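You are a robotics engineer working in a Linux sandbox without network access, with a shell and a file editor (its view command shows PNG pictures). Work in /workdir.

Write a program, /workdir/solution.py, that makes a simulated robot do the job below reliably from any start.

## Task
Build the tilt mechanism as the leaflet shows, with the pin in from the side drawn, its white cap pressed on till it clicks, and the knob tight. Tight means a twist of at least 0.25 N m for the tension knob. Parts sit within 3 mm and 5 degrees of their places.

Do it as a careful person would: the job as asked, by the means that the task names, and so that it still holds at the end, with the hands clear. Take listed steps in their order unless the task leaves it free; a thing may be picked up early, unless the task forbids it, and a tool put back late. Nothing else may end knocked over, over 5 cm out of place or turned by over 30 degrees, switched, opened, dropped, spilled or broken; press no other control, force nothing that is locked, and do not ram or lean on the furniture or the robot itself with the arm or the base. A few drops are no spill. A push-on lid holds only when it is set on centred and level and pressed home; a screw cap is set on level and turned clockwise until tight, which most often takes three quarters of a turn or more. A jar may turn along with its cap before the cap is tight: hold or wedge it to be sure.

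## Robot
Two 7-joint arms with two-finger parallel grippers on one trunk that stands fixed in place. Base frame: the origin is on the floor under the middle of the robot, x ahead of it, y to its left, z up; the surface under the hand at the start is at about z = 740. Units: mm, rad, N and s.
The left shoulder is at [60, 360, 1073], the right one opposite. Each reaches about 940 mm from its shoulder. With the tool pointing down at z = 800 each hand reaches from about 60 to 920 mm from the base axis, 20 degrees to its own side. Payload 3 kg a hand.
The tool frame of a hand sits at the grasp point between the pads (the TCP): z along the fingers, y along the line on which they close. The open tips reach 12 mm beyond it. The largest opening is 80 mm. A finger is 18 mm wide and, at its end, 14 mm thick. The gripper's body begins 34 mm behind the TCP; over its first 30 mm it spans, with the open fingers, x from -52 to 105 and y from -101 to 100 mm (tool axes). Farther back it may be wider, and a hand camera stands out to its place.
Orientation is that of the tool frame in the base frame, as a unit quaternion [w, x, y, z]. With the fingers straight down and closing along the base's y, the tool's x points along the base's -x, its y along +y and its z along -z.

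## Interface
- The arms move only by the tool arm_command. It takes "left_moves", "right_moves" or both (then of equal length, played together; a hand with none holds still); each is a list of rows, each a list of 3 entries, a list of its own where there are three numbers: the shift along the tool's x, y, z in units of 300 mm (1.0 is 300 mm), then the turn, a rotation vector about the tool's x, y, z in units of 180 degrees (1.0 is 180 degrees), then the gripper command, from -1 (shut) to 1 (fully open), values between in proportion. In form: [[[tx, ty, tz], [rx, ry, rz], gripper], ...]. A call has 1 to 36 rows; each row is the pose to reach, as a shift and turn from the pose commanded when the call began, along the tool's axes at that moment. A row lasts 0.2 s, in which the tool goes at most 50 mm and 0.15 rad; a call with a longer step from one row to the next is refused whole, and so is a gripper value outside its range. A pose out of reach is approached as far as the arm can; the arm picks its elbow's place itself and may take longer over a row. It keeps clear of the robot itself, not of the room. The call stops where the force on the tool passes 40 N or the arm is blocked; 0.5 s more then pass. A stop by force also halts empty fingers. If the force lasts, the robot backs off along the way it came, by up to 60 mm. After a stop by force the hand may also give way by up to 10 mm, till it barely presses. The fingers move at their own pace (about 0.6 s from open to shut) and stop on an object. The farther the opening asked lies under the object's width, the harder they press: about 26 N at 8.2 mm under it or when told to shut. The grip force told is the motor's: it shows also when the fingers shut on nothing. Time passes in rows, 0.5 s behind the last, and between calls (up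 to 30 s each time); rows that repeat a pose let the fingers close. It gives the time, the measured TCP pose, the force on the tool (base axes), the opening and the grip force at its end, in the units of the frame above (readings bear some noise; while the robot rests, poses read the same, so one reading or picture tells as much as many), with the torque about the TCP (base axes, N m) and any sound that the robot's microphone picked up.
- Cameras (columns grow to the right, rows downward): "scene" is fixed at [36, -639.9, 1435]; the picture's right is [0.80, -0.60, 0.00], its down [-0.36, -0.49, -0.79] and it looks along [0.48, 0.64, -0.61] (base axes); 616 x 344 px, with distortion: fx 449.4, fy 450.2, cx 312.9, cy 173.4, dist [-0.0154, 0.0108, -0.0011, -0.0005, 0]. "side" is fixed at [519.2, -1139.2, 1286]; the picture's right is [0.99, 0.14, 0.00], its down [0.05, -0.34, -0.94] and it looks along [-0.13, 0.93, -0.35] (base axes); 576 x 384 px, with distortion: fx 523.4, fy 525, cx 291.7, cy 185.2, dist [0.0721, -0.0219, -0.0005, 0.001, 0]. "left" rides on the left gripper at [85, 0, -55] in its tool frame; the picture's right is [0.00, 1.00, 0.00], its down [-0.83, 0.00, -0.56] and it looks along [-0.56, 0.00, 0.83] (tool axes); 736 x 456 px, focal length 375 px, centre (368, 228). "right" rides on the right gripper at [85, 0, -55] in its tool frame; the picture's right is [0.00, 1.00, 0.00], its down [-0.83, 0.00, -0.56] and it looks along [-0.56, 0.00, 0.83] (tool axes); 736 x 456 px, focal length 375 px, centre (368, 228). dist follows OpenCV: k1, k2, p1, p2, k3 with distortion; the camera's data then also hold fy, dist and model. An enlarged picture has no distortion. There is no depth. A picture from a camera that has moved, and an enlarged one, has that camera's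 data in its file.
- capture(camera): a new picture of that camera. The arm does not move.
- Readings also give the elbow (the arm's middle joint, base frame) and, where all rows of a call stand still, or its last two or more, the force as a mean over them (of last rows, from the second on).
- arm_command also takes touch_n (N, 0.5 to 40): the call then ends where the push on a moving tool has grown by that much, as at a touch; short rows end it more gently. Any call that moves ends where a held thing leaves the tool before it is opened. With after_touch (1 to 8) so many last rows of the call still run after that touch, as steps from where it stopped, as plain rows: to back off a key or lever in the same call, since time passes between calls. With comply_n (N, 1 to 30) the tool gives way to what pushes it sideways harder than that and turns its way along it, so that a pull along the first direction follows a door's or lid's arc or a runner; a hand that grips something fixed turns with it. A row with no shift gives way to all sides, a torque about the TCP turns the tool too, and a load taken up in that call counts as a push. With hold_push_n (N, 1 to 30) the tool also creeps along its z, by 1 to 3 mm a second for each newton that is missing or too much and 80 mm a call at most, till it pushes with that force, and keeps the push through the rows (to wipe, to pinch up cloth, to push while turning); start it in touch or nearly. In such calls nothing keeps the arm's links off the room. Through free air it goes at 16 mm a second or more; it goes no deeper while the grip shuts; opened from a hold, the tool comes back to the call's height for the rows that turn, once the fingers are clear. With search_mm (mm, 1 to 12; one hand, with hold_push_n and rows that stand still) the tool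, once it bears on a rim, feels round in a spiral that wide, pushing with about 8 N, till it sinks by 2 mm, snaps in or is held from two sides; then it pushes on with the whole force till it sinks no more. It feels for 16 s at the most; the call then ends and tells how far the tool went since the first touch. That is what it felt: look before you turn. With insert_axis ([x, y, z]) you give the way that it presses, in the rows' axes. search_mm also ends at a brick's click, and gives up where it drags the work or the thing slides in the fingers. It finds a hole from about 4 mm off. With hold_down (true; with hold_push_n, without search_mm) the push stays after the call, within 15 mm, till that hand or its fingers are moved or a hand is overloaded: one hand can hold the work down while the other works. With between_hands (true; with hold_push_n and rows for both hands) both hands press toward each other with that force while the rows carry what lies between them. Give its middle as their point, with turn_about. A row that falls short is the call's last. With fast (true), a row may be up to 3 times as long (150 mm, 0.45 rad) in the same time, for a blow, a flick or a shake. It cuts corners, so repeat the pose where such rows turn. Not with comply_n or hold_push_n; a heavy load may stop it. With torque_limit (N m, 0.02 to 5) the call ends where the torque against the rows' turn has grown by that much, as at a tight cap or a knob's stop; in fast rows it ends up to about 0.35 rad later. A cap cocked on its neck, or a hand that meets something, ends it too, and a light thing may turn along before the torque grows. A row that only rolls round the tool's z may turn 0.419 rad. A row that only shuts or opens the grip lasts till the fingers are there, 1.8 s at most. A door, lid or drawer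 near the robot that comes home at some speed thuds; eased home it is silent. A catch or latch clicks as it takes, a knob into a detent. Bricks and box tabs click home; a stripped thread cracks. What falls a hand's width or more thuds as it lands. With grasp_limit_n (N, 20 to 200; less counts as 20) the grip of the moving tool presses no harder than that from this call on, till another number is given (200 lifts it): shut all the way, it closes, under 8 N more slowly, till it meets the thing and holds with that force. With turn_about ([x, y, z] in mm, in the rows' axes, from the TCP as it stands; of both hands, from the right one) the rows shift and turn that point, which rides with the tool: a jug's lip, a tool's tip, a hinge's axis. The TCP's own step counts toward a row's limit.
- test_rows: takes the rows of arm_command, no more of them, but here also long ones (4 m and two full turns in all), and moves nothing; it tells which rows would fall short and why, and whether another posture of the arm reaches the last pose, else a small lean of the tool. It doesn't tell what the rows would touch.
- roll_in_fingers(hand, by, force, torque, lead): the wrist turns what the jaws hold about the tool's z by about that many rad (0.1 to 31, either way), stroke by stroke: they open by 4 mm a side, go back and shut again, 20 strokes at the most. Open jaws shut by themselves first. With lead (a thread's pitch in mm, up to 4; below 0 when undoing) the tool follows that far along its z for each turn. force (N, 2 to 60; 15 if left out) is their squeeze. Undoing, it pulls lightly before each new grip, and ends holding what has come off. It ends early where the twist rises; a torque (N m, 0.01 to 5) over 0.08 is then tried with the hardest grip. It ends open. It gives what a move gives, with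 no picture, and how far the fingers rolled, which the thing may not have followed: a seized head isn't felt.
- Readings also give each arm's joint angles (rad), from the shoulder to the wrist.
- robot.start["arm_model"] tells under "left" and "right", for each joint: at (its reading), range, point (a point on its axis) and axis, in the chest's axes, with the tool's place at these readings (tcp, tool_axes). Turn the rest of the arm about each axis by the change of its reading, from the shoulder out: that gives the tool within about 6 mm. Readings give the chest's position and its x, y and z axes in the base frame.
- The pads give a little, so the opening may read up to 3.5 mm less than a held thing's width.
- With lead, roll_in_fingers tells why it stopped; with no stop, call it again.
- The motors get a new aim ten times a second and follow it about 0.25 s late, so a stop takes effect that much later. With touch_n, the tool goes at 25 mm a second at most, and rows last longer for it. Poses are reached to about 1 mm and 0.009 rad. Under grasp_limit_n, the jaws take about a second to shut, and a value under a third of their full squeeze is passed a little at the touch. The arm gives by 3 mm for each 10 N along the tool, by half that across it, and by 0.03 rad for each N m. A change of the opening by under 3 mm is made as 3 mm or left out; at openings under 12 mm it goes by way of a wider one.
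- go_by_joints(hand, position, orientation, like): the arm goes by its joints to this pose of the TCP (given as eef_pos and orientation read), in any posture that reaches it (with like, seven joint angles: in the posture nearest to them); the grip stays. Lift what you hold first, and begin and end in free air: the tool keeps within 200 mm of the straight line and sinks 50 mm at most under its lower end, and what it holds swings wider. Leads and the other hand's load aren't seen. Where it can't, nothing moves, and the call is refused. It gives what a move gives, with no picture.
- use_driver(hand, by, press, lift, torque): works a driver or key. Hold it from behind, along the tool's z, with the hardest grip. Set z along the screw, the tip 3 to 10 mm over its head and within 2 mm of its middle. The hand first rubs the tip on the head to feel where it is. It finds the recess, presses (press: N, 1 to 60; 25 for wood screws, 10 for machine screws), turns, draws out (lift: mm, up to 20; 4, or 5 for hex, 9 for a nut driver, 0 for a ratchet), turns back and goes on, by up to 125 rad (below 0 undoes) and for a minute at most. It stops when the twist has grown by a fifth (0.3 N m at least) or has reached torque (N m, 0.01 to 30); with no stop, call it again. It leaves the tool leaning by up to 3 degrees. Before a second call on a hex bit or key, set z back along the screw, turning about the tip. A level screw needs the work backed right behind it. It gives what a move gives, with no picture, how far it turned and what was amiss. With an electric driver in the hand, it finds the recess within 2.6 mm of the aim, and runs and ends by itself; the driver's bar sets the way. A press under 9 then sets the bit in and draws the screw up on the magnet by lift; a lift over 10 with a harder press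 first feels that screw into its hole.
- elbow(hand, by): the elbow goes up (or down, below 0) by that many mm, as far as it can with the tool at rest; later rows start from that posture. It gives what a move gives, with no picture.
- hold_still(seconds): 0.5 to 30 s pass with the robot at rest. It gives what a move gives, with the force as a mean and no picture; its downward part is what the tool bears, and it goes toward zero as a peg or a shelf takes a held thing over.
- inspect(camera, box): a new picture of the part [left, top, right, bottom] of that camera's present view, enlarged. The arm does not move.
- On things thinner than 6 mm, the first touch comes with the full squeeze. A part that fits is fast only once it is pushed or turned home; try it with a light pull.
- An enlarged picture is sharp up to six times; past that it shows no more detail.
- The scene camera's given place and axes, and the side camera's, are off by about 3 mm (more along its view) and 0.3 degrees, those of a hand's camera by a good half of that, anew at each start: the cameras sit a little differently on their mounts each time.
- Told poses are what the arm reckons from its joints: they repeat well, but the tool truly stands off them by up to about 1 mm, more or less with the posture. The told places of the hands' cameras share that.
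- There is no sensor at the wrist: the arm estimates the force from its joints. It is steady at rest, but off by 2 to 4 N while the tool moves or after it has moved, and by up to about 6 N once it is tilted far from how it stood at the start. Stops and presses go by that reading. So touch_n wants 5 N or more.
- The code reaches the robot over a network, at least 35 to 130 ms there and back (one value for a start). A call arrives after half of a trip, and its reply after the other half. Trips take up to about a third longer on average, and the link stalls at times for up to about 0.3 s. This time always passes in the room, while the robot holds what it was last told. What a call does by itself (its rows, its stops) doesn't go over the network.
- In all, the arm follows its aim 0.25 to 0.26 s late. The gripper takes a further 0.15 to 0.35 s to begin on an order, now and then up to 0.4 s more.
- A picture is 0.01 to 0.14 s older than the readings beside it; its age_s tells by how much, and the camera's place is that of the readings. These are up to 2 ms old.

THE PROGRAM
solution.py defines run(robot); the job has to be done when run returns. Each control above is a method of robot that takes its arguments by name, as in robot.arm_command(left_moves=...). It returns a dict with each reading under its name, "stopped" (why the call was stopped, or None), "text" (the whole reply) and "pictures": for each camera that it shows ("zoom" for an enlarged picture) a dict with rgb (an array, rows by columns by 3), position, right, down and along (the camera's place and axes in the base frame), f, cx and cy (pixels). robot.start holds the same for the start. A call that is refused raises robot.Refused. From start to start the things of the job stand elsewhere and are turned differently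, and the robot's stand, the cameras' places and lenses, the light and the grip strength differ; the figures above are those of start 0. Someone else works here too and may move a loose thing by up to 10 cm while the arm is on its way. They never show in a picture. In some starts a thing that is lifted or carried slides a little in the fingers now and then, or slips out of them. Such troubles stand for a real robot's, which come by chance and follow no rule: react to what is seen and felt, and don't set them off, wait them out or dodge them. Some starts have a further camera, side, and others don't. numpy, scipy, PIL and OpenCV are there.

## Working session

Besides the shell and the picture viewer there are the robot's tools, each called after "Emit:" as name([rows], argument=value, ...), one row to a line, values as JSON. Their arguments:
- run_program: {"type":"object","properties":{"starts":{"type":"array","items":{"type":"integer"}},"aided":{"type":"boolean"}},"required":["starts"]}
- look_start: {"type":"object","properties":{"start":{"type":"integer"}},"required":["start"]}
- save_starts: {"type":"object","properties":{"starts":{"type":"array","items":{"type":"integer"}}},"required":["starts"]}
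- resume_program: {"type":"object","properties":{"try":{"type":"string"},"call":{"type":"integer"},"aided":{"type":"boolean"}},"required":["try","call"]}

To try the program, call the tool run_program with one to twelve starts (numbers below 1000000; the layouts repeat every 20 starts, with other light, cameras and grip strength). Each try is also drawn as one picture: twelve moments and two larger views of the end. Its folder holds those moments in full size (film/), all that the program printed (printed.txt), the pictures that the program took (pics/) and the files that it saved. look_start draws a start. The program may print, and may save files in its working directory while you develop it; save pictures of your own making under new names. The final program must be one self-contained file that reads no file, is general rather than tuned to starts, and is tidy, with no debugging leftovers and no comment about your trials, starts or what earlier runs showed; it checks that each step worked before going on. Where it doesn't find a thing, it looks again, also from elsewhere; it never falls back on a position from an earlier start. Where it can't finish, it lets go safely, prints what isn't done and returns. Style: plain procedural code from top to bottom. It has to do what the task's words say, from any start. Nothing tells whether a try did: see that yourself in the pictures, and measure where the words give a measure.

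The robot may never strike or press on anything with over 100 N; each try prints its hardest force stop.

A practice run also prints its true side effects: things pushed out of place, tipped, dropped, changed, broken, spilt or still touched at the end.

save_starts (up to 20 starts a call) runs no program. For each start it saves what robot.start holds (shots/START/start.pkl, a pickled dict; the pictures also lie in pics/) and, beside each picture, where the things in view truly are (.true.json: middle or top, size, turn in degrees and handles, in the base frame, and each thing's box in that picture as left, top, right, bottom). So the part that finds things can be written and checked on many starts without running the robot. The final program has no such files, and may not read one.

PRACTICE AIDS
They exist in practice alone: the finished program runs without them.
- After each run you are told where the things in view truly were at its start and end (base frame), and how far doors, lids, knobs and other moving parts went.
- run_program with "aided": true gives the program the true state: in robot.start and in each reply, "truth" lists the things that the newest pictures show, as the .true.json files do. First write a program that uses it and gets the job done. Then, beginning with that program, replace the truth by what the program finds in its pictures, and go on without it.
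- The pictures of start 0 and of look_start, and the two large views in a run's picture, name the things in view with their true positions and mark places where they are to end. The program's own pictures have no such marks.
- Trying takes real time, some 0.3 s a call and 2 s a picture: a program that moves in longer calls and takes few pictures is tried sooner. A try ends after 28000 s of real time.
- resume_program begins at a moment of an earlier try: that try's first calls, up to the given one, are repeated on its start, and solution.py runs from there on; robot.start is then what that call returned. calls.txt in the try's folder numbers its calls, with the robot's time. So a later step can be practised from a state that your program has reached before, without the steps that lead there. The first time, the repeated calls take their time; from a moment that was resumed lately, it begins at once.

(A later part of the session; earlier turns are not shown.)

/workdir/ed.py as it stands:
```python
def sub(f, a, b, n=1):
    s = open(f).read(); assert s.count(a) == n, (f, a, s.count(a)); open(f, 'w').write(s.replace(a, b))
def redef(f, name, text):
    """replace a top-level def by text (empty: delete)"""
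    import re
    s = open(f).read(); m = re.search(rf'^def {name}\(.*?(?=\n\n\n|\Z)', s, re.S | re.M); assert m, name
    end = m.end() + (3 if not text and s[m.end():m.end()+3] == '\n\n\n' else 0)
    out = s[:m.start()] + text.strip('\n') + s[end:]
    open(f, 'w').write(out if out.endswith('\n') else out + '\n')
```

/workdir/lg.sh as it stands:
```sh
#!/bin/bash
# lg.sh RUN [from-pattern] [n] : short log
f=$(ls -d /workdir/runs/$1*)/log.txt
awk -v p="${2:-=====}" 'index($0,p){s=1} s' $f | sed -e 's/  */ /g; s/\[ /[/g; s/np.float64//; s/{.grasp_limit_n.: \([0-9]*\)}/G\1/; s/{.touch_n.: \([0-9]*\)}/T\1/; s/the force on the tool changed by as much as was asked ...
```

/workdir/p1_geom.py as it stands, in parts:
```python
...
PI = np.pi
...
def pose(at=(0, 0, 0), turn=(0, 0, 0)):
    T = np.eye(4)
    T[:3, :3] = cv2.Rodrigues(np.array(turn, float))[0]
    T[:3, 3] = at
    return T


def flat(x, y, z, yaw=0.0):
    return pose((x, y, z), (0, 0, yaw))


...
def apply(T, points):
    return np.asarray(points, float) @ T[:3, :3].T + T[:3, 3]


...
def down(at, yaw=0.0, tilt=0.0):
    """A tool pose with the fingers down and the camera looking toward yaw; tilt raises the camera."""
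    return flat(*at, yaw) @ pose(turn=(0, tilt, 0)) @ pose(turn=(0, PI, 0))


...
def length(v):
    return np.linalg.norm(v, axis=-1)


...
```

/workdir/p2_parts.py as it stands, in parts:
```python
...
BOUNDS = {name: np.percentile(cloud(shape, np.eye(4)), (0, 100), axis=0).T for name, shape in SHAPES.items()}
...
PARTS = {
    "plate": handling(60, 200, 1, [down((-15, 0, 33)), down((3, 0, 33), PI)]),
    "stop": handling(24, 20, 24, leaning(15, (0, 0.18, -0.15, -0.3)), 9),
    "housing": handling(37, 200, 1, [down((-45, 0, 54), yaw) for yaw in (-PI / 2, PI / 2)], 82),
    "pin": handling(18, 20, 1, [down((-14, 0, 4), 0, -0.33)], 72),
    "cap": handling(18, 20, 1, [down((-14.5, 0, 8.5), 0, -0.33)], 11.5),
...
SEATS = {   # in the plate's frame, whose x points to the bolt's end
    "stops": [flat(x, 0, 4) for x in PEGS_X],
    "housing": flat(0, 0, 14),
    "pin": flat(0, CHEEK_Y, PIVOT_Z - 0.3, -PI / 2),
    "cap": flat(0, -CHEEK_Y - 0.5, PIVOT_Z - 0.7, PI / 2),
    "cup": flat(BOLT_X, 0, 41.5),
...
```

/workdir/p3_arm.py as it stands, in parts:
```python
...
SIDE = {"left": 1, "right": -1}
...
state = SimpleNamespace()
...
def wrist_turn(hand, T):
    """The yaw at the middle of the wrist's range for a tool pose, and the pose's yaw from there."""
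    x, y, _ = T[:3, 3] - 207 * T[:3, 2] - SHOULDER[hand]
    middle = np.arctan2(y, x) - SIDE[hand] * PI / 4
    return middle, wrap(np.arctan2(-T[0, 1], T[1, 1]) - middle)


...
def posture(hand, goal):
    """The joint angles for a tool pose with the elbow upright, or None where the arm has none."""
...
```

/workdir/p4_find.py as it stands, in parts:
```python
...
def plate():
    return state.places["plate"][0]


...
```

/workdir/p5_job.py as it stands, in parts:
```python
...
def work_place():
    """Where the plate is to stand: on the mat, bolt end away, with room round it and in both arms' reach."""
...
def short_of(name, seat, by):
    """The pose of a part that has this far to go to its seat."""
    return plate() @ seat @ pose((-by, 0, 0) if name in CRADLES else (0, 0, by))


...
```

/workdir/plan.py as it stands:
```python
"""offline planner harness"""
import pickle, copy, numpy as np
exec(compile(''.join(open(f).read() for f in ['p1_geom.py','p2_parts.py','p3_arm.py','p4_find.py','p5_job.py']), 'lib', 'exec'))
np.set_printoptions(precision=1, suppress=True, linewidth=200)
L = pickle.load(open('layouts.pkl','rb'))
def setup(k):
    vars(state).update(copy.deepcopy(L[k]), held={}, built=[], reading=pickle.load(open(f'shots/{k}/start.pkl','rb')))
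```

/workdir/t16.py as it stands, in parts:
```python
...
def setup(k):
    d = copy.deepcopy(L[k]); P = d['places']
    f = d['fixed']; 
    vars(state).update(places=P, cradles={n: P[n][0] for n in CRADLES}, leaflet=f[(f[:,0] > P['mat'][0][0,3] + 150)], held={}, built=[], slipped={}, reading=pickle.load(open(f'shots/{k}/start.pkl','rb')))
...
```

View /workdir/runs/027_start206/film.png

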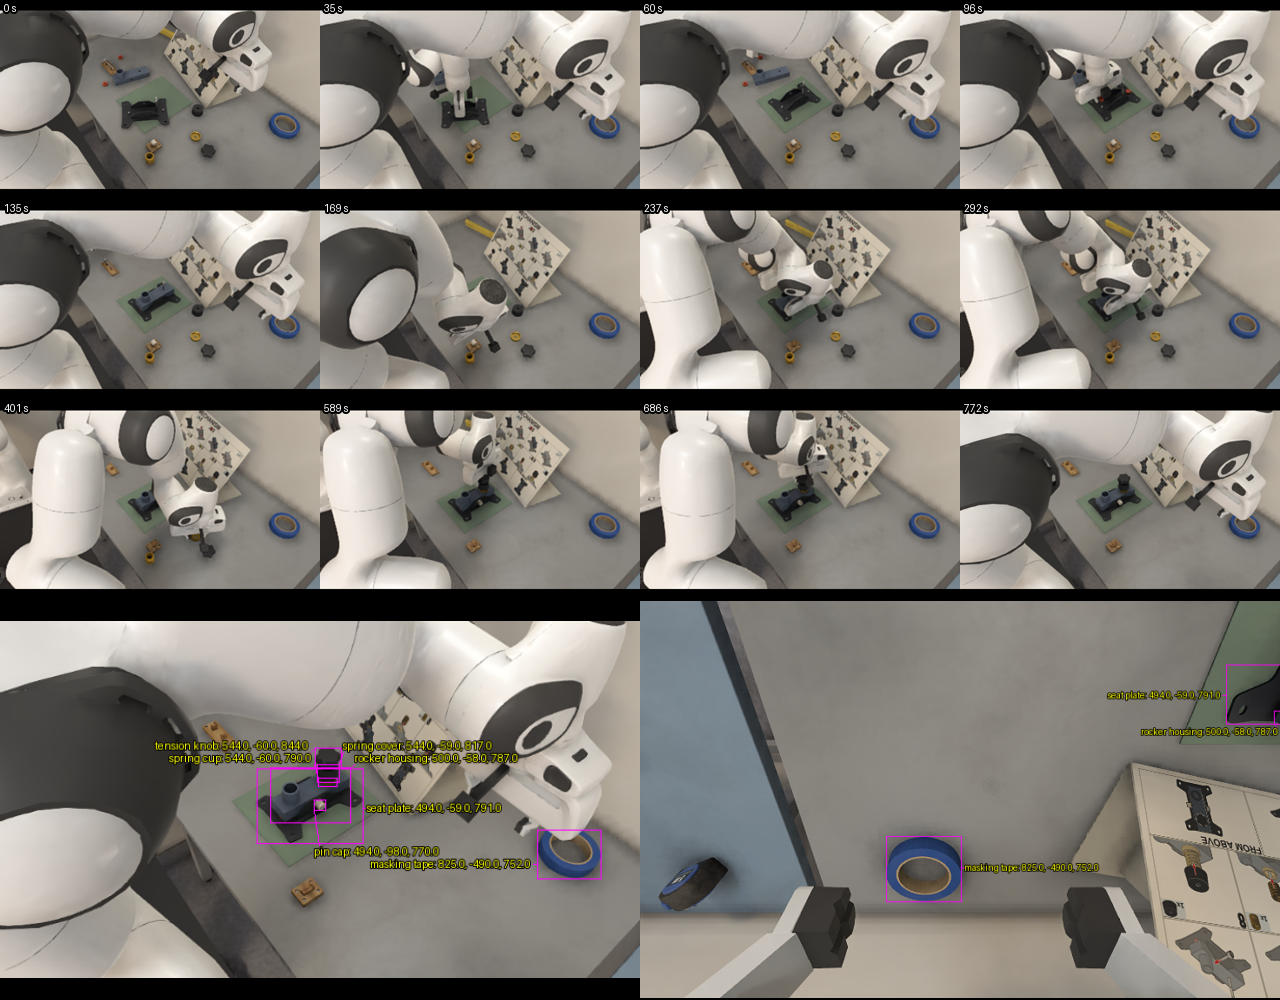

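```bash
cd /workdir && f=runs/027_start206/log.txt; grep -m2 "would meet" $f | cut -c1-600; echo; grep -n "SETBACK" $f; awk '/\[(18[0-4]|177) /' $f | cut -c1-220; n=$(grep -n SETBACK $f | tail -1 | cut -d: -f1); sed -n "$n,+75p" $f | grep -v "^   see" | sed -e 's/  */ /g' | cut -c1-230
```

```text
      [184 t=200] r 2 [ 493.3 -118.9  778.1] yaw 90 F [-1.  -1.7  1.8] Mz 0.01 o 17.1 g 19.9 q [ 1.12  0.54 -0.58 -2.21] Ey -181 {'touch_n': 9} right hand out of reach, approached as far as the arm can: row 1 (row 1: the arm would meet the other arm; short by 7.0 mm and 0.0 rad)
      [193 t=205] r 2 [ 493.5 -119.9  779.3] yaw 90 F [ 0.5 -1.8  1.4] Mz 0.15 o 17.1 g 19.8 q [ 1.12  0.53 -0.58 -2.2 ] Ey -182 {'touch_n': 9} right hand out of reach, approached as far as the arm can: row 1 (row 1: the arm would meet the other arm; short by 8.0 mm and 0.0 rad)

229:!!!!! SETBACK the cap does not slide to its place
284:!!!!! SETBACK the cap does not slide to its place
336:!!!!! SETBACK the cap does not slide to its place
395:!!!!! SETBACK the cap does not slide to its place
      [177 t=195] l 2 [493.1  -2.8 776.3] yaw -90 F [ 0.3  2.  -0.7] Mz -0.03 o 0.2 g 0.0 q [ 0.39  0.58  0.32 -1.46] Ey 247 {'touch_n': 8} 
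      [180 t=197] r 1 [ 493.4 -120.1  779.3] yaw 90 F [ 0.  -0.5  1.4] Mz -0.01 o 17.1 g 19.9 q [ 1.13  0.54 -0.59 -2.2 ] Ey -181 {'touch_n': 12} 
      [181 t=197] r 1 [ 493.3 -120.1  779.3] yaw 90 F [ 0.  -0.5  1.5] Mz 0.0 o 17.1 g 20.1 q [ 1.13  0.53 -0.59 -2.2 ] Ey -181 {'touch_n': 12} 
      [182 t=198] r 1 [ 493.3 -120.2  778.2] yaw 90 F [-0.9 -1.   0.6] Mz -0.07 o 17.1 g 19.8 q [ 1.12  0.54 -0.59 -2.21] Ey -182 {'touch_n': 12} 
      [183 t=199] r 1 [ 493.2 -120.1  778.3] yaw 90 F [-0.9 -1.1  0.5] Mz -0.07 o 17.1 g 19.5 q [ 1.12  0.54 -0.59 -2.21] Ey -182 {'touch_n': 12} 
      [184 t=200] r 2 [ 493.3 -118.9  778.1] yaw 90 F [-1.  -1.7  1.8] Mz 0.01 o 17.1 g 19.9 q [ 1.12  0.54 -0.58 -2.21] Ey -181 {'touch_n': 9} right hand out of reach, approached as far as the arm can: row 1 (row 1: the
!!!!! SETBACK the cap does not slide to its place
 [386 t=340] l 3 [492.3 -2.8 865.8] yaw -90 F [ 0.6 0. -1.1] Mz 0.18 o 0.0 g 20.4 q [ 0.14 0.38 0.53 -1.18] Ey 293 
 [387 t=341] l 2 [492.4 -2.9 865.8] yaw -90 F [ 0.2 -0.1 -0.9] Mz 0.18 o 80.0 g 0.1 q [ 0.14 0.38 0.53 -1.18] Ey 293 {'grasp_limit_n': 200} 
 [388 t=342] r 1 [ 492.2 -127.4 797.5] yaw 90 F [-1. -1.4 -0.5] Mz -0.15 o 17.1 g 20.5 q [ 1.49 0.68 -0.99 -2.22] Ey -133 
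 [391 t=343] r 1 [ 492.8 -129. 797.2] yaw 90 F [ 0.3 -0.6 0.8] Mz -0.04 o 17.1 g 20.0 q [ 1.48 0.68 -0.98 -2.22] Ey -133 {'touch_n': 12} 
 [392 t=344] r 1 [ 493.6 -128.6 778.6] yaw 90 F [ 0.1 -1.5 1.7] Mz 0.12 o 17.1 g 19.6 q [ 1.44 0.72 -0.94 -2.26] Ey -125 {'touch_n': 12} 
 [395 t=349] l 2 [492.4 -2.9 865.8] yaw -90 F [ 0.4 -0.5 -0.7] Mz 0.2 o 0.0 g 20.3 q [ 0.14 0.38 0.53 -1.18] Ey 293 {'grasp_limit_n': 20} 
 [396 t=350] l 3 [492.2 9.3 866.1] yaw -90 F [-0.2 -1. -0.1] Mz -0.04 o 0.0 g 20.1 q [ 0.11 0.36 0.54 -1.21] Ey 299 
 [398 t=355] l 5 [492.8 10.6 775.9] yaw -90 F [ 0.4 0.5 -1.3] Mz 0.18 o 0.0 g 19.8 q [ 0.17 0.6 0.46 -1.23] Ey 283 {'touch_n': 12} 
 [400 t=356] l 2 [492.5 -2.6 777.1] yaw -90 F [-0.1 1.1 -1.2] Mz -0.03 o 0.0 g 19.6 q [ 0.21 0.61 0.45 -1.2 ] Ey 275 {'touch_n': 8} 
 [403 t=357] r 1 [ 493.5 -120.2 778.8] yaw 90 F [ 0.1 -0.9 0.8] Mz 0.07 o 17.1 g 20.1 q [ 1.47 0.74 -0.94 -2.23] Ey -120 {'touch_n': 12} 
 [404 t=358] r 2 [ 493.6 -105.5 778.5] yaw 90 F [ 0.1 -3.4 -0.6] Mz -0.05 o 17.1 g 20.2 q [ 1.48 0.74 -0.93 -2.2 ] Ey -117 {'touch_n': 9} 
 [406 t=360] r 2 [ 493.7 -104.7 778.6] yaw 90 F [-0.3 -1. 0.9] Mz 0.0 o 29.1 g 0.1 q [ 1.48 0.74 -0.93 -2.2 ] Ey -117 {'grasp_limit_n': 200} 
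 [407 t=361] r 3 [ 493.2 -105. 833.1] yaw 90 F [ 1.1 0.2 -0.3] Mz -0.04 o 29.1 g 0.1 q [ 1.59 0.61 -1.07 -2.09] Ey -144 
 [408 t=362] l 2 [492.8 -2.5 777.3] yaw -90 F [ 0.9 1.2 -0.9] Mz -0.03 o 0.0 g 19.2 q [ 0.21 0.61 0.45 -1.2 ] Ey 275 {'grasp_limit_n': 20} 
 [409 t=363] l 1 [492.8 -2.8 776.9] yaw -89 F [ 0.7 4.8 -1.2] Mz 0.05 o 0.0 g 20.3 q [ 0.22 0.61 0.44 -1.19] Ey 273 {'touch_n': 8} 
 [410 t=365] r 2 [ 493.3 -104.6 833. ] yaw 90 F [1. 0.1 0. ] Mz -0.04 o 0.6 g 0.0 q [ 1.59 0.61 -1.07 -2.09] Ey -144 {'grasp_limit_n': 20} 
 [411 t=366] r 3 [ 493.6 -105.1 950.1] yaw 90 F [ 0.3 -0.8 1.1] Mz -0.05 o 0.6 g 0.1 q [ 2. 0.41 -1.55 -1.82] Ey -210 
 [412 t=369] r go_by_joints [ 493.9 -105.2 950.1] yaw 90 F [-0.9 -0.4 0.1] Mz -0.14 o 0.6 g 0.0 q [ 0.7 0.01 -0.22 -1.51] Ey -320 
 [413 t=371] r 5 [ 493.2 -132.6 865.8] yaw 90 F [-1.5 0.2 2.3] Mz -0.13 o 0.6 g 0.0 q [ 0.66 0.19 -0.18 -1.81] Ey -287 
 [415 t=375] r 5 [ 492.5 -132.1 776.3] yaw 90 F [-0.1 0.6 0.9] Mz 0.17 o 0.6 g 0.1 q [ 0.58 0.44 -0.07 -2.13] Ey -249 {'touch_n': 12} 
 [417 t=377] r 2 [ 493.4 -120.6 776.8] yaw 90 F [ 0.3 -3.6 2.8] Mz 0.02 o 0.6 g 0.1 q [ 0.6 0.45 -0.06 -2.09] Ey -245 {'touch_n': 8} stopped in row 2 (right hand): the force on the tool changed by as much as was asked; the command
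 [418 t=378] l 2 [493.1 -2.9 776.9] yaw -90 F [ 1.1 3.5 -1.3] Mz 0.09 o 0.0 g 19.4 q [ 0.22 0.61 0.44 -1.19] Ey 273 
 [418 t=378] r 2 [ 492.5 -120.5 776.8] yaw 90 F [ 1. -4. 2.] Mz 0.05 o 0.6 g 0.1 q [ 0.6 0.45 -0.06 -2.09] Ey -245 
 [419 t=379] l 2 [492.9 -3. 776.7] yaw -90 F [ 0.8 4. -1.8] Mz 0.01 o 0.0 g 20.0 q [ 0.22 0.61 0.44 -1.19] Ey 273 
 [419 t=379] r 2 [ 492.5 -120.3 776.9] yaw 90 F [ 1.2 -5.5 2. ] Mz 0.06 o 0.6 g 0.1 q [ 0.6 0.45 -0.06 -2.09] Ey -245 
 [420 t=380] l 2 [492.9 -3. 776.7] yaw -89 F [ 0.7 6.4 -1.3] Mz 0.01 o 0.0 g 20.1 q [ 0.22 0.61 0.44 -1.19] Ey 273 
 [420 t=380] r 2 [ 492.9 -120. 776.8] yaw 90 F [ 1.5 -7.7 2.1] Mz 0.03 o 0.6 g 0.4 q [ 0.6 0.45 -0.06 -2.09] Ey -245 
 [421 t=381] l 2 [493.1 -3.2 776.7] yaw -89 F [ 0.5 9.2 -1.2] Mz -0.08 o 0.0 g 19.7 q [ 0.22 0.61 0.43 -1.19] Ey 273 
 [421 t=381] r 2 [ 492.8 -120. 776.8] yaw 90 F [ 1.6 -8.5 2.1] Mz 0.03 o 0.6 g 0.2 q [ 0.6 0.45 -0.06 -2.09] Ey -245 
 [422 t=382] l 2 [493.2 -3.2 776.7] yaw -89 F [ 0. 10. -1.] Mz -0.09 o 0.0 g 19.8 q [ 0.22 0.61 0.43 -1.19] Ey 273 heard: snap
 [422 t=382] r 2 [ 493. -119.4 777.2] yaw 90 F [ 0.3 -11. 4.1] Mz 0.11 o 0.6 g 0.4 q [ 0.6 0.45 -0.06 -2.08] Ey -244 heard: snap
 [423 t=383] l 2 [493.5 7.8 776.8] yaw -89 F [ 0.7 0.8 -2.2] Mz 0.08 o 0.0 g 19.6 q [ 0.19 0.6 0.45 -1.2 ] Ey 280 
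 [423 t=383] r 2 [ 493.1 -131.6 777.1] yaw 90 F [ 0.3 -0.8 2.4] Mz 0.0 o 0.6 g 0.1 q [ 0.58 0.44 -0.06 -2.12] Ey -250 
 [424 t=384] l 3 [493. 8.1 826.5] yaw -89 F [ 0.8 0.9 -1.6] Mz 0.06 o 40.1 g 0.0 q [ 0.14 0.47 0.5 -1.19] Ey 291 
 [424 t=384] r 3 [ 493. -131.5 826.6] yaw 90 F [-1.6 -1.3 1.8] Mz -0.08 o 40.5 g 0.0 q [ 0.62 0.29 -0.12 -1.95] Ey -269 
===== the cup after call 426
 plan cup right ready cost 2.79 [ 508.8 -305.7 739.95] up [0. 0. 1.] gap 20.0 tilt -0.00 last None
 [427 t=385] l 1 [493. 8.4 866. ] yaw -89 F [ 0.5 0.7 -0.5] Mz -0.06 o 40.1 g 0.1 q [ 0.1 0.36 0.55 -1.19] Ey 299 
 [428 t=388] l 13 [ 539.1 321.3 1051.1] yaw 0 F [-1.1 -0.7 -0.3] Mz 0.16 o 40.1 g 0.1 q [ 0. -0.18 0.07 0.07] Ey 354 
 [429 t=390] r 1 [ 493.2 -131.3 865.5] yaw 90 F [ 1. -1.2 -1.2] Mz -0.03 o 80.0 g 0.1 q [ 0.64 0.19 -0.16 -1.82] Ey -288 
 [430 t=392] r 6 [ 509.1 -304.9 866.1] yaw 60 F [0.8 0.9 1.4] Mz 0.03 o 80.0 g 0.0 q [ 0.63 0.13 -0.49 -1.02] Ey -325 
 plan cup right ready cost 2.87 [ 508.89 -305.82 740.07] up [0. 0. 1.] gap 20.0 tilt -0.00 last None
 [433 t=394] r 2 [ 509.1 -304.7 866. ] yaw 60 F [0.8 0.5 1.1] Mz 0.03 o 54.0 g 0.1 q [ 0.63 0.13 -0.49 -1.02] Ey -325 {'grasp_limit_n': 200} 
 [434 t=398] r 5 [ 508.8 -305.6 783.3] yaw 60 F [ 0.4 -0.9 1.5] Mz 0.05 o 54.0 g 0.0 q [ 0.54 0.39 -0.34 -1.25] Ey -285 {'touch_n': 12} 
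 [436 t=400] r 3 [ 509.2 -305.6 755.7] yaw 60 F [0.4 0.2 1.5] Mz 0.07 o 54.0 g 0.2 q [ 0.47 0.47 -0.25 -1.3 ] Ey -282 {'touch_n': 8} 
 [437 t=401] r 2 [ 509.2 -305.5 755.5] yaw 60 F [ 0.2 -0.5 1.8] Mz 0.04 o 44.1 g 0.0 q [ 0.47 0.47 -0.25 -1.3 ] Ey -282 {'grasp_limit_n': 200} 
 [438 t=403] r 2 [ 509.2 -305.5 755.5] yaw 60 F [ 0.1 -0.5 1.8] Mz 0.04 o 39.0 g 20.5 q [ 0.47 0.47 -0.25 -1.3 ] Ey -282 {'grasp_limit_n': 20} 
 [439 t=404] r 1 [ 508.5 -305.2 777.7] yaw 60 F [ 0.2 -0.6 1.8] Mz -0.07 o 39.0 g 20.7 q [ 0.52 0.4 -0.31 -1.25] Ey -286 
 [440 t=407] r 13 [542.4 -59.2 867.3] yaw 75 F [ 0.2 -1.9 0.6] Mz 0.06 o 39.0 g 20.2 q [ 0.92 0.39 -0.36 -0.91] Ey -225 
 [443 t=408] r 1 [543.3 -59.3 858.1] yaw 75 F [-0.6 -2.2 1. ] Mz 0.02 o 39.0 g 20.2 q [ 0.91 0.41 -0.35 -0.92] Ey -222 {'touch_n': 12} 
 [444 t=409] r 1 [543. -59.4 857. ] yaw 75 F [-0.9 -2. -0.3] Mz 0.09 o 39.0 g 21.0 q [ 0.91 0.41 -0.34 -0.92] Ey -221 {'touch_n': 12} 
 [445 t=410] r 1 [542.3 -58.6 857.9] yaw 75 F [ 0.7 -0.9 0.4] Mz -0.08 o 39.0 g 20.2 q [ 0.91 0.41 -0.35 -0.92] Ey -221 {'touch_n': 12} 
 [446 t=412] r 6 [542.7 -58.5 807.6] yaw 75 F [ 0.7 -0.7 1.8] Mz 0.15 o 39.0 g 21.0 q [ 0.86 0.52 -0.28 -0.96] Ey -204 {'touch_n': 8} 
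 [447 t=414] r 2 [542.7 -58.5 807.6] yaw 75 F [ 0.8 -0.6 2.1] Mz 0.15 o 50.9 g 0.1 q [ 0.86 0.52 -0.28 -0.96] Ey -204 {'grasp_limit_n': 200} 
 [448 t=415] r 3 [542.5 -58.2 862.4] yaw 75 F [-0.3 -1.7 0.9] Mz -0.19 o 50.9 g 0.1 q [ 0.89 0.4 -0.33 -0.91] Ey -226 
===== the spring after call 450
```

```bash
cd /workdir && cat > t19.py <<'E'
exec(open("t16.py").read().split("if __name__")[0])
def ik(hand, goal, q3):
    arm = {key: np.array(value, float) for key, value in state.reading["arm_model"][hand].items()}
    middle, turn = wrist_turn(hand, goal)
    q = np.array([-SIDE[hand] * middle - PI / 4, 0.3, q3, 2.0, 0, 0.8, SIDE[hand] * turn - PI / 4])
    for _ in range(30):
        T, axes, points = pose(state.reading["chest position"]), [], []
        for point, axis, angle in zip(arm["point"], arm["axis"], q - arm["at"]):
            axes.append(T[:3, :3] @ axis); points.append(apply(T, point))
            T = T @ pose(point, axis * angle) @ pose(-point)
        at, R = apply(T, arm["tcp"]), T[:3, :3] @ arm["tool_axes"].T
        miss = np.r_[goal[:3, 3] - at, 200 * np.cross(R.T, goal[:3, :3].T).sum(0)]
        if length(miss) < 1: return q, np.array(points + [at - 103 * R[:, 2]]), np.array(axes)
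        slope = np.c_[np.cross(axes, at - np.array(points)), 400 * np.array(axes)] * (np.arange(7) != 2)[:, None]
        q += np.clip(np.linalg.solve(slope @ slope.T + np.eye(7), slope @ miss), -0.5, 0.5)
def tips(name, gap, tilt): return short_of(name, SEATS[name], gap - BOUNDS[name][0, 0]) @ down((0, 0, 0), 0, tilt) @ pose((8.6, 0, -9.5))
def dense(P): return np.concatenate([np.linspace(a, b, 12) for a, b in zip(P[2:], P[3:])])
def dist(tl, ql, qr):
    a = ik('left', tips('pin', 0, tl), ql); b = ik('right', plate() @ SEATS['cap'] @ PARTS['cap'].grips[0], qr)
    if a is None or b is None: return np.nan
    A, B = dense(a[1]), dense(b[1]); D = length(A[:, None] - B[None]); i, j = np.unravel_index(D.argmin(), D.shape)
    return D.min(), i / 12 + 2, j / 12 + 2, a, b
setup(6); state.places['plate'] = [flat(492.5, -59, 743)]
for ql, qr in ((.32, -.58), (.45, -.93), (.45, -.06), (0, 0)):
    d = dist(-.33, ql, qr); print(ql, qr, np.array(d[:3]), d[3][0], d[4][0])
print(d[3][1], d[3][2], d[4][1], d[4][2], sep='\n')
for k in range(20):
    setup(k); state.places['plate'] = [work_place()]
    print(k, plate()[:2, 3], [np.array([dist(t, a, b)[0] for a, b in ((0, 0), (.3, -.6), (-.5, -.6), (.6, .6))]).round() for t in (-.33, -.55)], posture('left', tips('pin', 0, -.55)) is not None)
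E
python t19.py
```

```text
0.32 -0.58 [164.59   5.92   5.83] [ 0.38  0.58  0.32  2.23  0.52  0.18 -1.44] [ 1.15  0.55 -0.58  2.31  1.36  0.56 -2.16]
0.45 -0.93 [164.34   5.92   5.83] [ 0.21  0.61  0.45  2.25  0.18  0.15 -1.18] [ 1.48  0.74 -0.93  2.3   1.54  0.8  -2.2 ]
0.45 -0.06 [164.99   5.92   5.92] [ 0.21  0.61  0.45  2.25  0.18  0.15 -1.18] [ 0.63  0.45 -0.06  2.34  1.1   0.34 -2.04]
0 0 [164.98   5.92   5.92] [ 0.73  0.56  0.    2.18  0.94  0.3  -1.73] [ 0.57  0.45  0.    2.35  1.06  0.32 -2.02]
[[  59.9   360.1  1073.  ]
 [  59.9   360.1  1073.  ]
 [ 184.27  248.44 1341.2 ]
 [ 236.38  201.69 1297.5 ]
 [ 405.65   49.82  977.31]
 [ 405.65   49.82  977.31]
 [ 492.5    28.65  871.5 ]
 [ 492.49   29.59  874.34]]
[[ 0.    0.   -1.  ]
 [ 0.67  0.74  0.  ]
 [-0.39  0.35 -0.85]
 [ 0.67  0.74 -0.  ]
 [-0.29  0.26  0.92]
 [-0.16  0.93 -0.32]
 [-0.    0.32  0.95]]
[[  59.9  -359.9  1073.  ]
 [  59.9  -359.9  1073.  ]
 [ 176.4  -285.74 1357.29]
 [ 238.94 -245.9  1321.16]
 [ 413.08 -135.05  987.01]
 [ 413.08 -135.05  987.01]
 [ 492.51 -136.33  873.43]
 [ 492.44 -137.35  876.25]]
[[ 0.    0.    1.  ]
 [-0.54  0.84  0.  ]
 [ 0.37  0.23  0.9 ]
 [-0.54  0.84  0.  ]
 [ 0.28  0.18 -0.94]
 [ 0.43  0.85  0.29]
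 [ 0.    0.32 -0.95]]
0 [489.  40.] [array([165., 165., 159., 165.]), array([186., 186., 186., 187.])] True
1 [588.  91.] [array([165., 165., 165., 165.]), array([186., 186., 186., 187.])] True
2 [630.  79.] [array([165., 165., 165., 165.]), array([187., 186., 186., 187.])] True
3 [633.  40.] [array([165., 165., 165., 165.]), array([187., 186., 187., 187.])] True
4 [588. 103.] [array([165., 165., 164., 165.]), array([187., 186., 186., 187.])] True
5 [633.  40.] [array([165., 165., 165., 165.]), array([187., 187., 187., 187.])] True
6 [537. -53.] [array([165., 165., 165., 165.]), array([187., 186., 186., 187.])] True
7 [621.  91.] [array([165., 165., 165., 165.]), array([187., 186., 186., 186.])] True
8 [639. -11.] [array([165., 165., 165., 165.]), array([187., 186., 186., 187.])] True
9 [591.  88.] [array([165., 165., 165., 165.]), array([186., 186., 186., 187.])] True
10 [642.  97.] [array([165., 165., 165., 165.]), array([187., 186., 187., 187.])] True
11 [489.  40.] [array([165., 165., 159., 165.]), array([186., 186., 186., 186.])] True
12 [609.  73.] [array([165., 165., 165., 165.]), array([187., 186., 186., 187.])] True
13 [639.  -8.] [array([165., 165., 165., 165.]), array([187., 187., 187., 187.])] True
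14 [633.  40.] [array([165., 165., 165., 165.]), array([187., 187., 187., 187.])] True
15 [591.  40.] [array([165., 165., 165., 165.]), array([186., 186., 186., 187.])] True
16 [648. -29.] [array([165., 165., 165., 165.]), array([187., 187., 187., 187.])] True
17 [612.  70.] [array([165., 165., 165., 165.]), array([187., 186., 186., 187.])] True
18 [573. 121.] [array([165., 165., 164., 165.]), array([187., 187., 186., 187.])] True
19 [615.  79.] [array([165., 165., 165., 165.]), array([187., 187., 187., 187.])] True
```

```bash
cd /workdir && python - <<'E'
from ed import *
f='p5_job.py'
redef(f, 'fingertips_at', '''
def fingertips_at(name, gap):
    """The tool pose with the shut fingertips this far behind the seated pin's head or the cap.
    The hands lean apart, so that both wrists have room."""
    lean = down((0, 0, 0), 0, -0.55 if name == "pin" else -0.33)
    return short_of(name, SEATS[name], gap - BOUNDS[name][0, 0]) @ lean @ pose((8.6, 0, -9.5))
''')
E
W=200 ./lg.sh 027_start200 "===== the second" 135
```

```text
===== the second rubber stop after call 86
 plan stop left ready cost 3.13 [307.96 -69.29 740.2 ] up [0. 0. 1.] gap 20.0 tilt -0.00 last None
 [87 t=82] l 2 [568. 39.1 865.5] yaw -15 F [-0.8 -0.1 0.9] o 80.1 g 0.1 
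 [88 t=85] l 13 [307.4 -69. 866.6] yaw -105 F [1. 0.7 0.2] o 80.1 g 0.0 
 [89 t=86] l 3 [307.7 -68.9 949.8] yaw -105 F [1.7 0.4 -0.3] o 80.1 g 0.1 
 [90 t=88] l go_by_joints [307.8 -69. 949.9] yaw -105 F [1. 0. 0.] o 80.1 g 0.0 
 [91 t=90] l 5 [307.1 -69.3 866. ] yaw -105 F [-0.1 -0.4 1.1] o 80.1 g 0.0 
 see 036 l stop 0.94 at [307.3 -67.75 740.01] yaw -0.0 moved [-0.67 1.53 -0.19 -0.01 0.09 -0. ] 
 plan stop left ready cost 2.93 [307.3 -67.75 740.01] up [0. 0. 1.] gap 20.0 tilt -0.00 last None
 [94 t=93] l 2 [307.6 -69.1 865.5] yaw -105 F [0.2 -0.1 1.3] o 37.7 g 0.1 G200 
 [95 t=97] l 5 [307. -68. 783.3] yaw -105 F [0. 1.2 0.3] o 37.7 g 0.0 T12 
 see 037 l stop 0.94 at [307.96 -67.58 740.25] yaw -0.0 moved [0.66 0.17 0.24 0.01 0.08 -0. ] 
 [97 t=98] l 3 [307.4 -67.7 755.3] yaw -105 F [0.8 0.8 1.3] o 37.7 g 0.1 T8 
 [98 t=100] l 2 [307.4 -67.6 755.3] yaw -105 F [0.8 0.9 1.3] o 27.8 g 0.1 G200 
 [99 t=101] l 2 [307.5 -67.7 755.3] yaw -105 F [0.8 0.9 1.3] o 21.6 g 17.4 G20 
 [100 t=102] l 1 [307.3 -66.9 776.7] yaw -105 F [0.9 -0.3 -0.5] o 21.3 g 17.0 
 [101 t=104] l 8 [423.3 38.8 812.6] yaw -90 F [-0.2 -0.4 0.1] o 21.3 g 17.0 
 [102 t=105] l 2 [422.3 38.9 788.7] yaw -90 F [0.7 0.5 -0.3] o 21.3 g 17.4 
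 see 038 l plate 0.90 at [489.88 40.02 743.23] yaw -0.0 moved [0.49 1.1 -0.16 -0.03 0.06 -0.04] 
 see 039 l stop 0.92 at [422.5 39.03 774.17] yaw 14.8 moved [-0.17 -0.04 0.52 0.22 0.07 -0. ] [-67.38 -1.04 30.94 0.16 0.35 14.84]
 [105 t=106] l 1 [423.4 39.7 773.6] yaw -90 F [0.7 1.1 0.5] o 21.3 g 16.7 T12 
 [106 t=107] l 2 [424.3 39.4 769.7] yaw -90 F [0.5 -0.2 0.4] o 16.9 g 0.1 T8 stopped in row 2 (left hand): TOUCH
 [107 t=108] l 2 [424.1 40.4 782.7] yaw -90 F [0.2 -0.1 -1.3] o 0.0 g 28.7 
!!!!! SETBACK the stop has slipped out of the fingers
 [108 t=110] l 3 [424.4 40.6 865.7] yaw -90 F [1.2 -0.4 0.1] o 0.0 g 28.7 
 [109 t=111] l 2 [424.4 40.6 865.7] yaw -90 F [0.7 -0.3 0.1] o 79.8 g 0.0 G200 
 [110 t=112] r 2 [540.2 -339.6 1050.4] yaw 0 F [-2. 1. 0.7] o 80.1 g 0.0 G200 
 [111 t=113] r 2 [540.2 -339.6 1050.4] yaw 0 F [-2. 1. 0.5] o 80.1 g 0.1 G200 
 see 040 l plate 0.93 at [489.47 39.5 743.28] yaw -0.1 moved [-0.4 -0.52 0.05 -0.08 0.16 -0.01] 
 see 041 l stop 0.95 at [424.01 39.48 747.65] yaw 15.4 moved [0.5 -0.22 0.37 0.02 0.22 -0. ] [-65.46 -0.08 4.37 -0.01 0.22 15.4 ]
===== the housing after call 113
 plan housing left ready cost 1.82 [379.33 195.59 739.56] up [0. 0. 1.] gap 20.0 tilt -0.00 last None
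 [114 t=115] l 6 [336.3 183.2 866.5] yaw -73 F [0.5 -0.1 -0.1] o 79.8 g 0.1 
 see 042 l housing 0.41 0.41/563 0.39/587 at [393.95 201.24 739.75] yaw -162.9 moved [15.63 1.12 0.18 -0.39 0.43 -179.98] 
 see 043 l housing 0.84 0.84/565 0.51/588 at [411.1 206.37 739.84] yaw -162.8 moved [13.07 2.52 -0.16 -0.18 -0.21 -178.86] 
 plan housing left RELAY cost 9.55 [411.1 206.37 739.84] up [-0. 0. 1.] gap 20.0 tilt -0.00 last None
 [118 t=118] l 4 [454.5 219.5 866.2] yaw -73 F [0.9 -0.3 0.4] o 79.8 g 0.1 
 see 044 l housing 0.85 0.85/587 0.52/563 at [410.78 206.14 740.01] yaw -162.9 moved [0.38 0.13 0.18 -0.01 -0.25 -0.01] 
 plan housing left RELAY cost 9.48 [410.78 206.14 740.01] up [-0. 0. 1.] gap 20.0 tilt -0.00 last None
 [121 t=120] l 2 [454.4 219.2 866.3] yaw -73 F [1.1 0. 0.4] o 50.7 g 0.0 G200 
 [122 t=123] l 3 [454.3 218.9 822.5] yaw -73 F [1.1 0.3 0.7] o 50.7 g 0.0 T12 
 see 045 l housing 0.78 at [411.13 206.17 740.31] yaw -162.8 moved [-0.34 0.08 0.3 -0.04 -0.28 0.01] 
 [124 t=125] l 3 [455. 219.2 794.3] yaw -73 F [0.7 0.1 0.6] o 50.7 g 0.0 T8 
 [125 t=126] l 2 [454.2 219.4 794.4] yaw -73 F [0.1 0.4 0.3] o 40.8 g 0.0 G200 
 [126 t=127] l 2 [454.3 219.5 794.4] yaw -73 F [0. 0.3 0.3] o 38.0 g 18.7 G20 
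 [127 t=129] l 2 [454.2 219.5 794.5] yaw -73 F [0.2 0.2 1. ] o 37.7 g 35.7 G200 
 [128 t=130] l 1 [454.6 219.7 815.9] yaw -73 F [0.2 0. -5.1] o 37.7 g 36.0 
 [129 t=131] l 14 [426.7 171.4 816.5] yaw -95 F [0.4 0. 0.4] o 27.8 g 0.0 stopped in row 4 (left hand): the held thing left the tool; the commanded pose is now the measured one
!!!!! SETBACK the housing has slipped out of the fingers
 [130 t=132] l 2 [426.8 172.1 816. ] yaw -95 F [0.8 0.3 0.1] o 32.2 g 0.0 G200 
 [131 t=133] l 2 [426.5 171.3 866.1] yaw -95 F [1.2 0.2 0.2] o 32.2 g 0.1 
 [132 t=135] l 2 [426.5 171.2 866.4] yaw -95 F [1.1 0. 0.4] o 80.1 g 0.1 G200 
 [133 t=136] r 2 [540.2 -339.6 1050.4] yaw 0 F [-1.3 -0.3 3.4] o 80.1 g 0.1 G200 
 [134 t=137] r 2 [540.2 -339.6 1050.4] yaw 0 F [-1.5 -0.4 3.3] o 80.1 g 0.0 G200 
 [135 t=139] l 5 [426.3 169.9 1060.2] yaw -95 F [-0.2 0.3 -0.8] o 80.1 g 0.0 
 [136 t=139] r 1 [540. -339.8 1059.8] yaw 0 F [-0.1 1.5 2.1] o 80.1 g 0.0 
 [137 t=143] l 14 [619.5 188.2 1061.1] yaw -0 F [-0.2 -1.8 0. ] o 80.1 g 0.1 
 [137 t=143] r 14 [619.9 -189.4 1060.1] yaw 0 F [-1.7 0.3 2.2] o 80.1 g 0.1 
 see 046 l cup 0.33 0.33/167 0.23/343 up [-0. 0. -1.] at [839.97 573.47 750.31] yaw -0.0 moved [2.97 -0.53 10.31 179.91 -0. -0.04] 
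 see 047 l housing 0.39 0.39/254 0.26/191 0.24/577 at [445.19 216.3 734.86] yaw 17.0 moved [-2.32 0.05 -5.14 3.67 6.48 16.74] 
 [142 t=148] l 5 [450.8 190.1 1060.1] yaw -0 F [0.8 -1.4 -1.1] o 80.1 g 0.0 
 [142 t=148] r 5 [450.9 -190. 1060.1] yaw 0 F [-1.9 -0.7 2.5] o 80.1 g 0.1 
 see 048 l housing 0.83 0.83/450 0.51/455 at [409.1 204.15 739.89] yaw -164.6 moved [13.42 0.11 -0.11 0.29 0.14 179.46] 
 plan housing left RELAY cost 9.70 [409.1 204.15 739.89] up [-0. 0. 1.] gap 20.0 tilt -0.00 last None
 [146 t=151] r 5 [539.8 -339.8 1049.9] yaw 0 F [-0.4 0.6 1.1] o 80.1 g 0.2 
 [147 t=155] l 11 [452.1 215.9 866.3] yaw -75 F [0.9 0.6 0.2] o 80.1 g 0.0 
 see 049 l housing 0.86 0.86/587 0.52/563 at [409.6 204.73 740.14] yaw -164.4 moved [-0.64 -0.42 0.25 0.01 -0.22 0.11] 
 plan housing left RELAY cost 9.48 [409.6 204.73 740.14] up [-0. 0. 1.] gap 20.0 tilt -0.00 last None
 [150 t=157] l 2 [452.1 216. 866.3] yaw -75 F [0.8 0.6 0.3] o 51.0 g 0.1 G200 
 [151 t=160] l 3 [453.1 216.2 821.9] yaw -75 F [1.3 -0.3 -0.2] o 51.0 g 0.0 T12 
 see 050 l housing 0.83 at [409.41 204.6 740.35] yaw -164.4 moved [0.22 0.07 0.21 0.03 -0.29 0. ] 
 [153 t=161] l 3 [452.4 216.6 794.6] yaw -75 F [1. 0. 0.2] o 51.0 g 0.0 T8 
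 [154 t=163] l 2 [452.4 216.6 794.6] yaw -74 F [1.1 0. 0.1] o 41.1 g 0.1 G200 
 [155 t=164] l 2 [451.9 216.7 794.8] yaw -74 F [1.5 0.1 0.3] o 38.0 g 18.7 G20 
 [156 t=165] l 2 [451.9 216.6 794.9] yaw -74 F [0. -0.1 2.4] o 37.7 g 36.1 G200 
 [157 t=166] l 1 [450.7 216.3 816.2] yaw -74 F [0.4 -0.2 -5.2] o 37.7 g 36.1 
 [158 t=169] l 14 [328.3 4.6 817.4] yaw -173 F [1.6 0.8 -4.6] o 37.7 g 36.3 
 [159 t=170] l 1 [319. -9.7 817.5] yaw -180 F [1.4 0. -4.7] o 37.7 g 36.4 
 see 051 l housing 0.91 at [319.69 33.77 759.93] yaw 89.6 moved [-0.36 -0.9 -2.78 0.25 2.71 -0.46] 
 see 052 l housing 0.91 0.91/470 0.91/469 0.91/469 at [319.58 33.67 759.83] yaw 89.6 moved [-0.46 -0.79 -2.88 0.32 2.68 -0.4 ] 
 see 053 l housing 0.90 at [319.54 33.51 759.53] yaw 89.6 moved [-0.14 0.04 -0.31 -0.03 -0.11 -0. ] 
 [163 t=174] l 1 [318.8 -12.5 817.8] yaw -179 F [0.4 0.3 -5.2] o 37.7 g 36.4 T12 
 [164 t=176] l 5 [318.5 -12.2 795.8] yaw -179 F [0.7 0. -1.5] o 37.7 g 36.3 T8 stopped in row 5 (left hand): TOUCH
 [165 t=178] l 2 [318.5 -12.2 795.9] yaw -179 F [1.4 0.3 0.9] o 49.7 g 0.0 G200 
 [166 t=179] l 3 [318.1 -11.7 851.6] yaw -179 F [1.3 0.3 -0.2] o 49.7 g 0.1 
 plan housing left ready cost 2.49 [318.81 34.08 740. ] up [0. 0. 1.] gap 20.0 tilt -0.00 last None
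 [167 t=180] l 3 [317.8 -11.3 950.7] yaw -179 F [1.1 1.3 0.4] o 79.8 g 0.0 
 [168 t=182] l go_by_joints [317.9 -11.3 951. ] yaw -179 F [1.1 0.7 0.7] o 79.8 g 0.1 
 [169 t=185] l 14 [317.9 -10.8 866.2] yaw -78 F [1.1 -0.3 0. ] o 79.8 g 0.0 
 [170 t=188] l 11 [319. -10.5 866.3] yaw 0 F [1.3 0. 0. ] o 79.8 g 0.0 
 see 054 l housing 0.85 0.85/588 0.51/562 at [318.29 33.49 739.98] yaw 90.2 moved [-0.58 0.52 -0.02 -0.02 0.02 -0. ] 
 plan housing left ready cost 2.31 [318.29 33.49 739.98] up [0. 0. 1.] gap 20.0 tilt -0.00 last None
 [173 t=190] l 2 [319.1 -10.6 866.4] yaw -0 F [1.2 -0.3 -0.2] o 50.7 g 0.0 G200 
 [174 t=192] l 3 [318.4 -11.6 821.9] yaw -0 F [0.5 0.1 -0.5] o 50.7 g 0.1 T12 
 see 055 l housing 0.91 at [318.34 33.35 739.94] yaw 90.2 moved [-0.14 -0.05 -0.03 -0.15 0.02 0.05] 
 [176 t=194] l 3 [318.2 -11.7 794.4] yaw 0 F [0.4 0.3 -0.6] o 50.7 g 0.1 T8 
 [177 t=196] l 2 [318.2 -11.6 794.1] yaw 0 F [0.2 0.3 -0.7] o 40.8 g 0.1 G200 
 [178 t=197] l 2 [318.2 -11.6 794.1] yaw 0 F [0. 0.5 -0.8] o 38.0 g 18.8 G20 
 [179 t=198] l 2 [318.2 -11.5 794.2] yaw 0 F [-0.1 0.4 0. ] o 37.7 g 35.6 G200 
 [180 t=199] l 1 [317.8 -11.5 815.8] yaw 0 F [1. 0. -5.2] o 37.7 g 36.2 
 [181 t=202] l 13 [444.7 39.7 906.7] yaw -89 F [0.5 -1.3 -4.3] o 37.7 g 36.4 
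 see 056 l plate 0.88 at [489.64 39.49 743.67] yaw -0.1 moved [0.17 -0.01 0.39 -0.1 0.21 -0.02] 
 see 057 l housing 0.87 at [487.89 41.24 849.65] yaw 0.5 moved [-1.94 1.46 -3.01 0.08 3.05 0.08] [-1.75 1.74 105.98 0.14 2.76 0.57]
 see 058 l housing 0.87 0.87/491 0.87/491 0.87/491 at [487.17 40.66 848.41] yaw -0.1 moved [-2.67 0.89 -4.25 0.11 3.49 -0.53] [-2.48 1.16 104.74 0.18 3.2 -0.04]
 see 059 l housing 0.87 at [487.34 40.77 848.74] yaw 0.0 moved [0.15 0.11 0.34 -0.02 -0.05 0.11] [-2.31 1.27 105.07 0.16 3.14 0.07]
 [186 t=208] l 1 [443.7 39. 898.6] yaw -90 F [1. -0.7 -4.7] o 37.7 g 36.4 T12 
 [187 t=208] l 1 [443.6 38.9 898.1] yaw -89 F [0.9 0.3 -4.9] o 37.7 g 36.3 T12 
 [188 t=213] l 9 [443.5 38.5 812.4] yaw -89 F [1.2 0.4 -2.9] o 37.7 g 36.6 T8 stopped in row 9 (left hand): TOUCH
 [189 t=214] l 2 [444.4 38.5 812.4] yaw -89 F [0.8 0.5 0.4] o 49.9 g 0.0 G200 
 [190 t=215] l 3 [444.1 38.3 867.7] yaw -89 F [1.1 0.3 0.1] o 49.9 g 0.1 
 see 060 l plate 0.87 at [489.55 39.64 743.27] yaw -0.1 moved [-0.1 0.15 -0.39 -0.07 0.24 -0.02] 
 see 061 l housing 0.89 at [489.58 39.39 757.11] yaw 0.5 moved [0.04 -0.25 -0.17 -0.21 0.08 0.59] [0.04 -0.25 13.83 -0.21 0.08 0.59]
===== the pin after call 192
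 plan pin left ready cost 2.45 [443.15 381.38 768.11] up [0. 0. 1.] gap 20.0 tilt -0.33 last None
 [193 t=218] l 11 [443.8 395.1 865.7] yaw -90 F [0.8 -0.4 -0.1] o 79.8 g 0.1 
 see 062 l pin 0.84 0.84/308 0.39/311 at [444.67 381.64 769.49] yaw -89.8 moved [-0.25 1.52 1.38 -0. -0.07 0.08] 
 see 063 l knob 0.26 0.26/293 0.26/262 0.25/295 at [553.36 -157.1 741.29] yaw 5.5 moved [-4.64 0.9 1.29 0.02 -0.09 5.48] 
 see 064 l cap 0.35 0.35/142 0.30/142 0.28/135 at [496.3 -318.96 769.82] yaw -47.3 moved [-10.32 -8.86 0.82 0.04 0.04 -87.31] 
 see 065 l cap 0.92 0.92/163 0.60/136 0.41/155 at [357.89 -136.7 768.75] yaw 89.7 moved [-7.61 18.3 -0.25 -0.14 0.14 89.75] 
 see 066 l cover 0.24 0.27/85 0.24/134 up [-0. -0. -1.] at [542.01 -88.6 766.83] yaw 0.0 moved [-0.99 0.4 26.83 -180. -0. 0.09] 
 plan pin left ready cost 2.38 [444.67 381.64 769.49] up [0. 0. 1.] gap 20.0 tilt -0.33 last None
 [200 t=222] l 2 [443.6 395.1 865.6] yaw -90 F [0.9 -0.3 -0.4] o 32.0 g 0.1 G200 
 [201 t=225] l 4 [445. 395.7 801.3] yaw -90 F [1.9 0.2 -0.1] o 32.0 g 0.0 T12 
 see 067 l pin 0.88 at [444.62 381.77 770.07] yaw -89.8 moved [-0.13 -0.05 0.58 -0. -0.07 -0.04] 
 [203 t=226] l 2 [444.9 395.7 801.3] yaw -90 F [1.8 0.3 -0.2] o 22.1 g 0.3 G200 
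 [204 t=228] l 3 [444.9 395.3 773.6] yaw -90 F [1.1 1.3 -1.4] o 22.1 g 0.0 T8 
 [205 t=229] l 2 [444.9 395.3 773.9] yaw -90 F [1.2 1.3 -1.4] o 22.1 g 0.1 G200 
 [206 t=230] l 2 [445. 395.6 773.9] yaw -90 F [1.6 0.9 -1.7] o 17.2 g 17.4 G20 
 [207 t=231] l 1 [445.1 395.7 793.9] yaw -90 F [0.6 0.6 -1.3] o 17.2 g 17.2 
 [208 t=234] l 11 [490.4 167.3 776.8] yaw -90 F [1.7 0.1 -1.4] o 17.2 g 17.7 
 see 068 l plate 0.85 at [490.37 39.4 743.54] yaw -0.1 moved [0.83 -0.24 0.26 -0.16 0.15 0.03] 
 see 069 l pin 0.94 at [490.76 153.09 772.87] yaw -90.1 moved [0.39 0.74 -0.1 0. -0.69 -0.3 ] [0.27 113.69 29.33 -0.54 -0.54 -90.06]
 [211 t=235] l 1 [490.4 158.7 775.4] yaw -90 F [1.9 0.8 -1.7] o 17.2 g 17.7 T12 
 [212 t=236] l 2 [490.2 143.1 774.9] yaw -90 F [1. 0.3 0. ] o 17.2 g 17.9 T9 
 see 070 l plate 0.89 at [490.17 39.35 743.71] yaw -0.0 moved [-0.21 -0.05 0.18 -0.15 0.14 0.02] 
```

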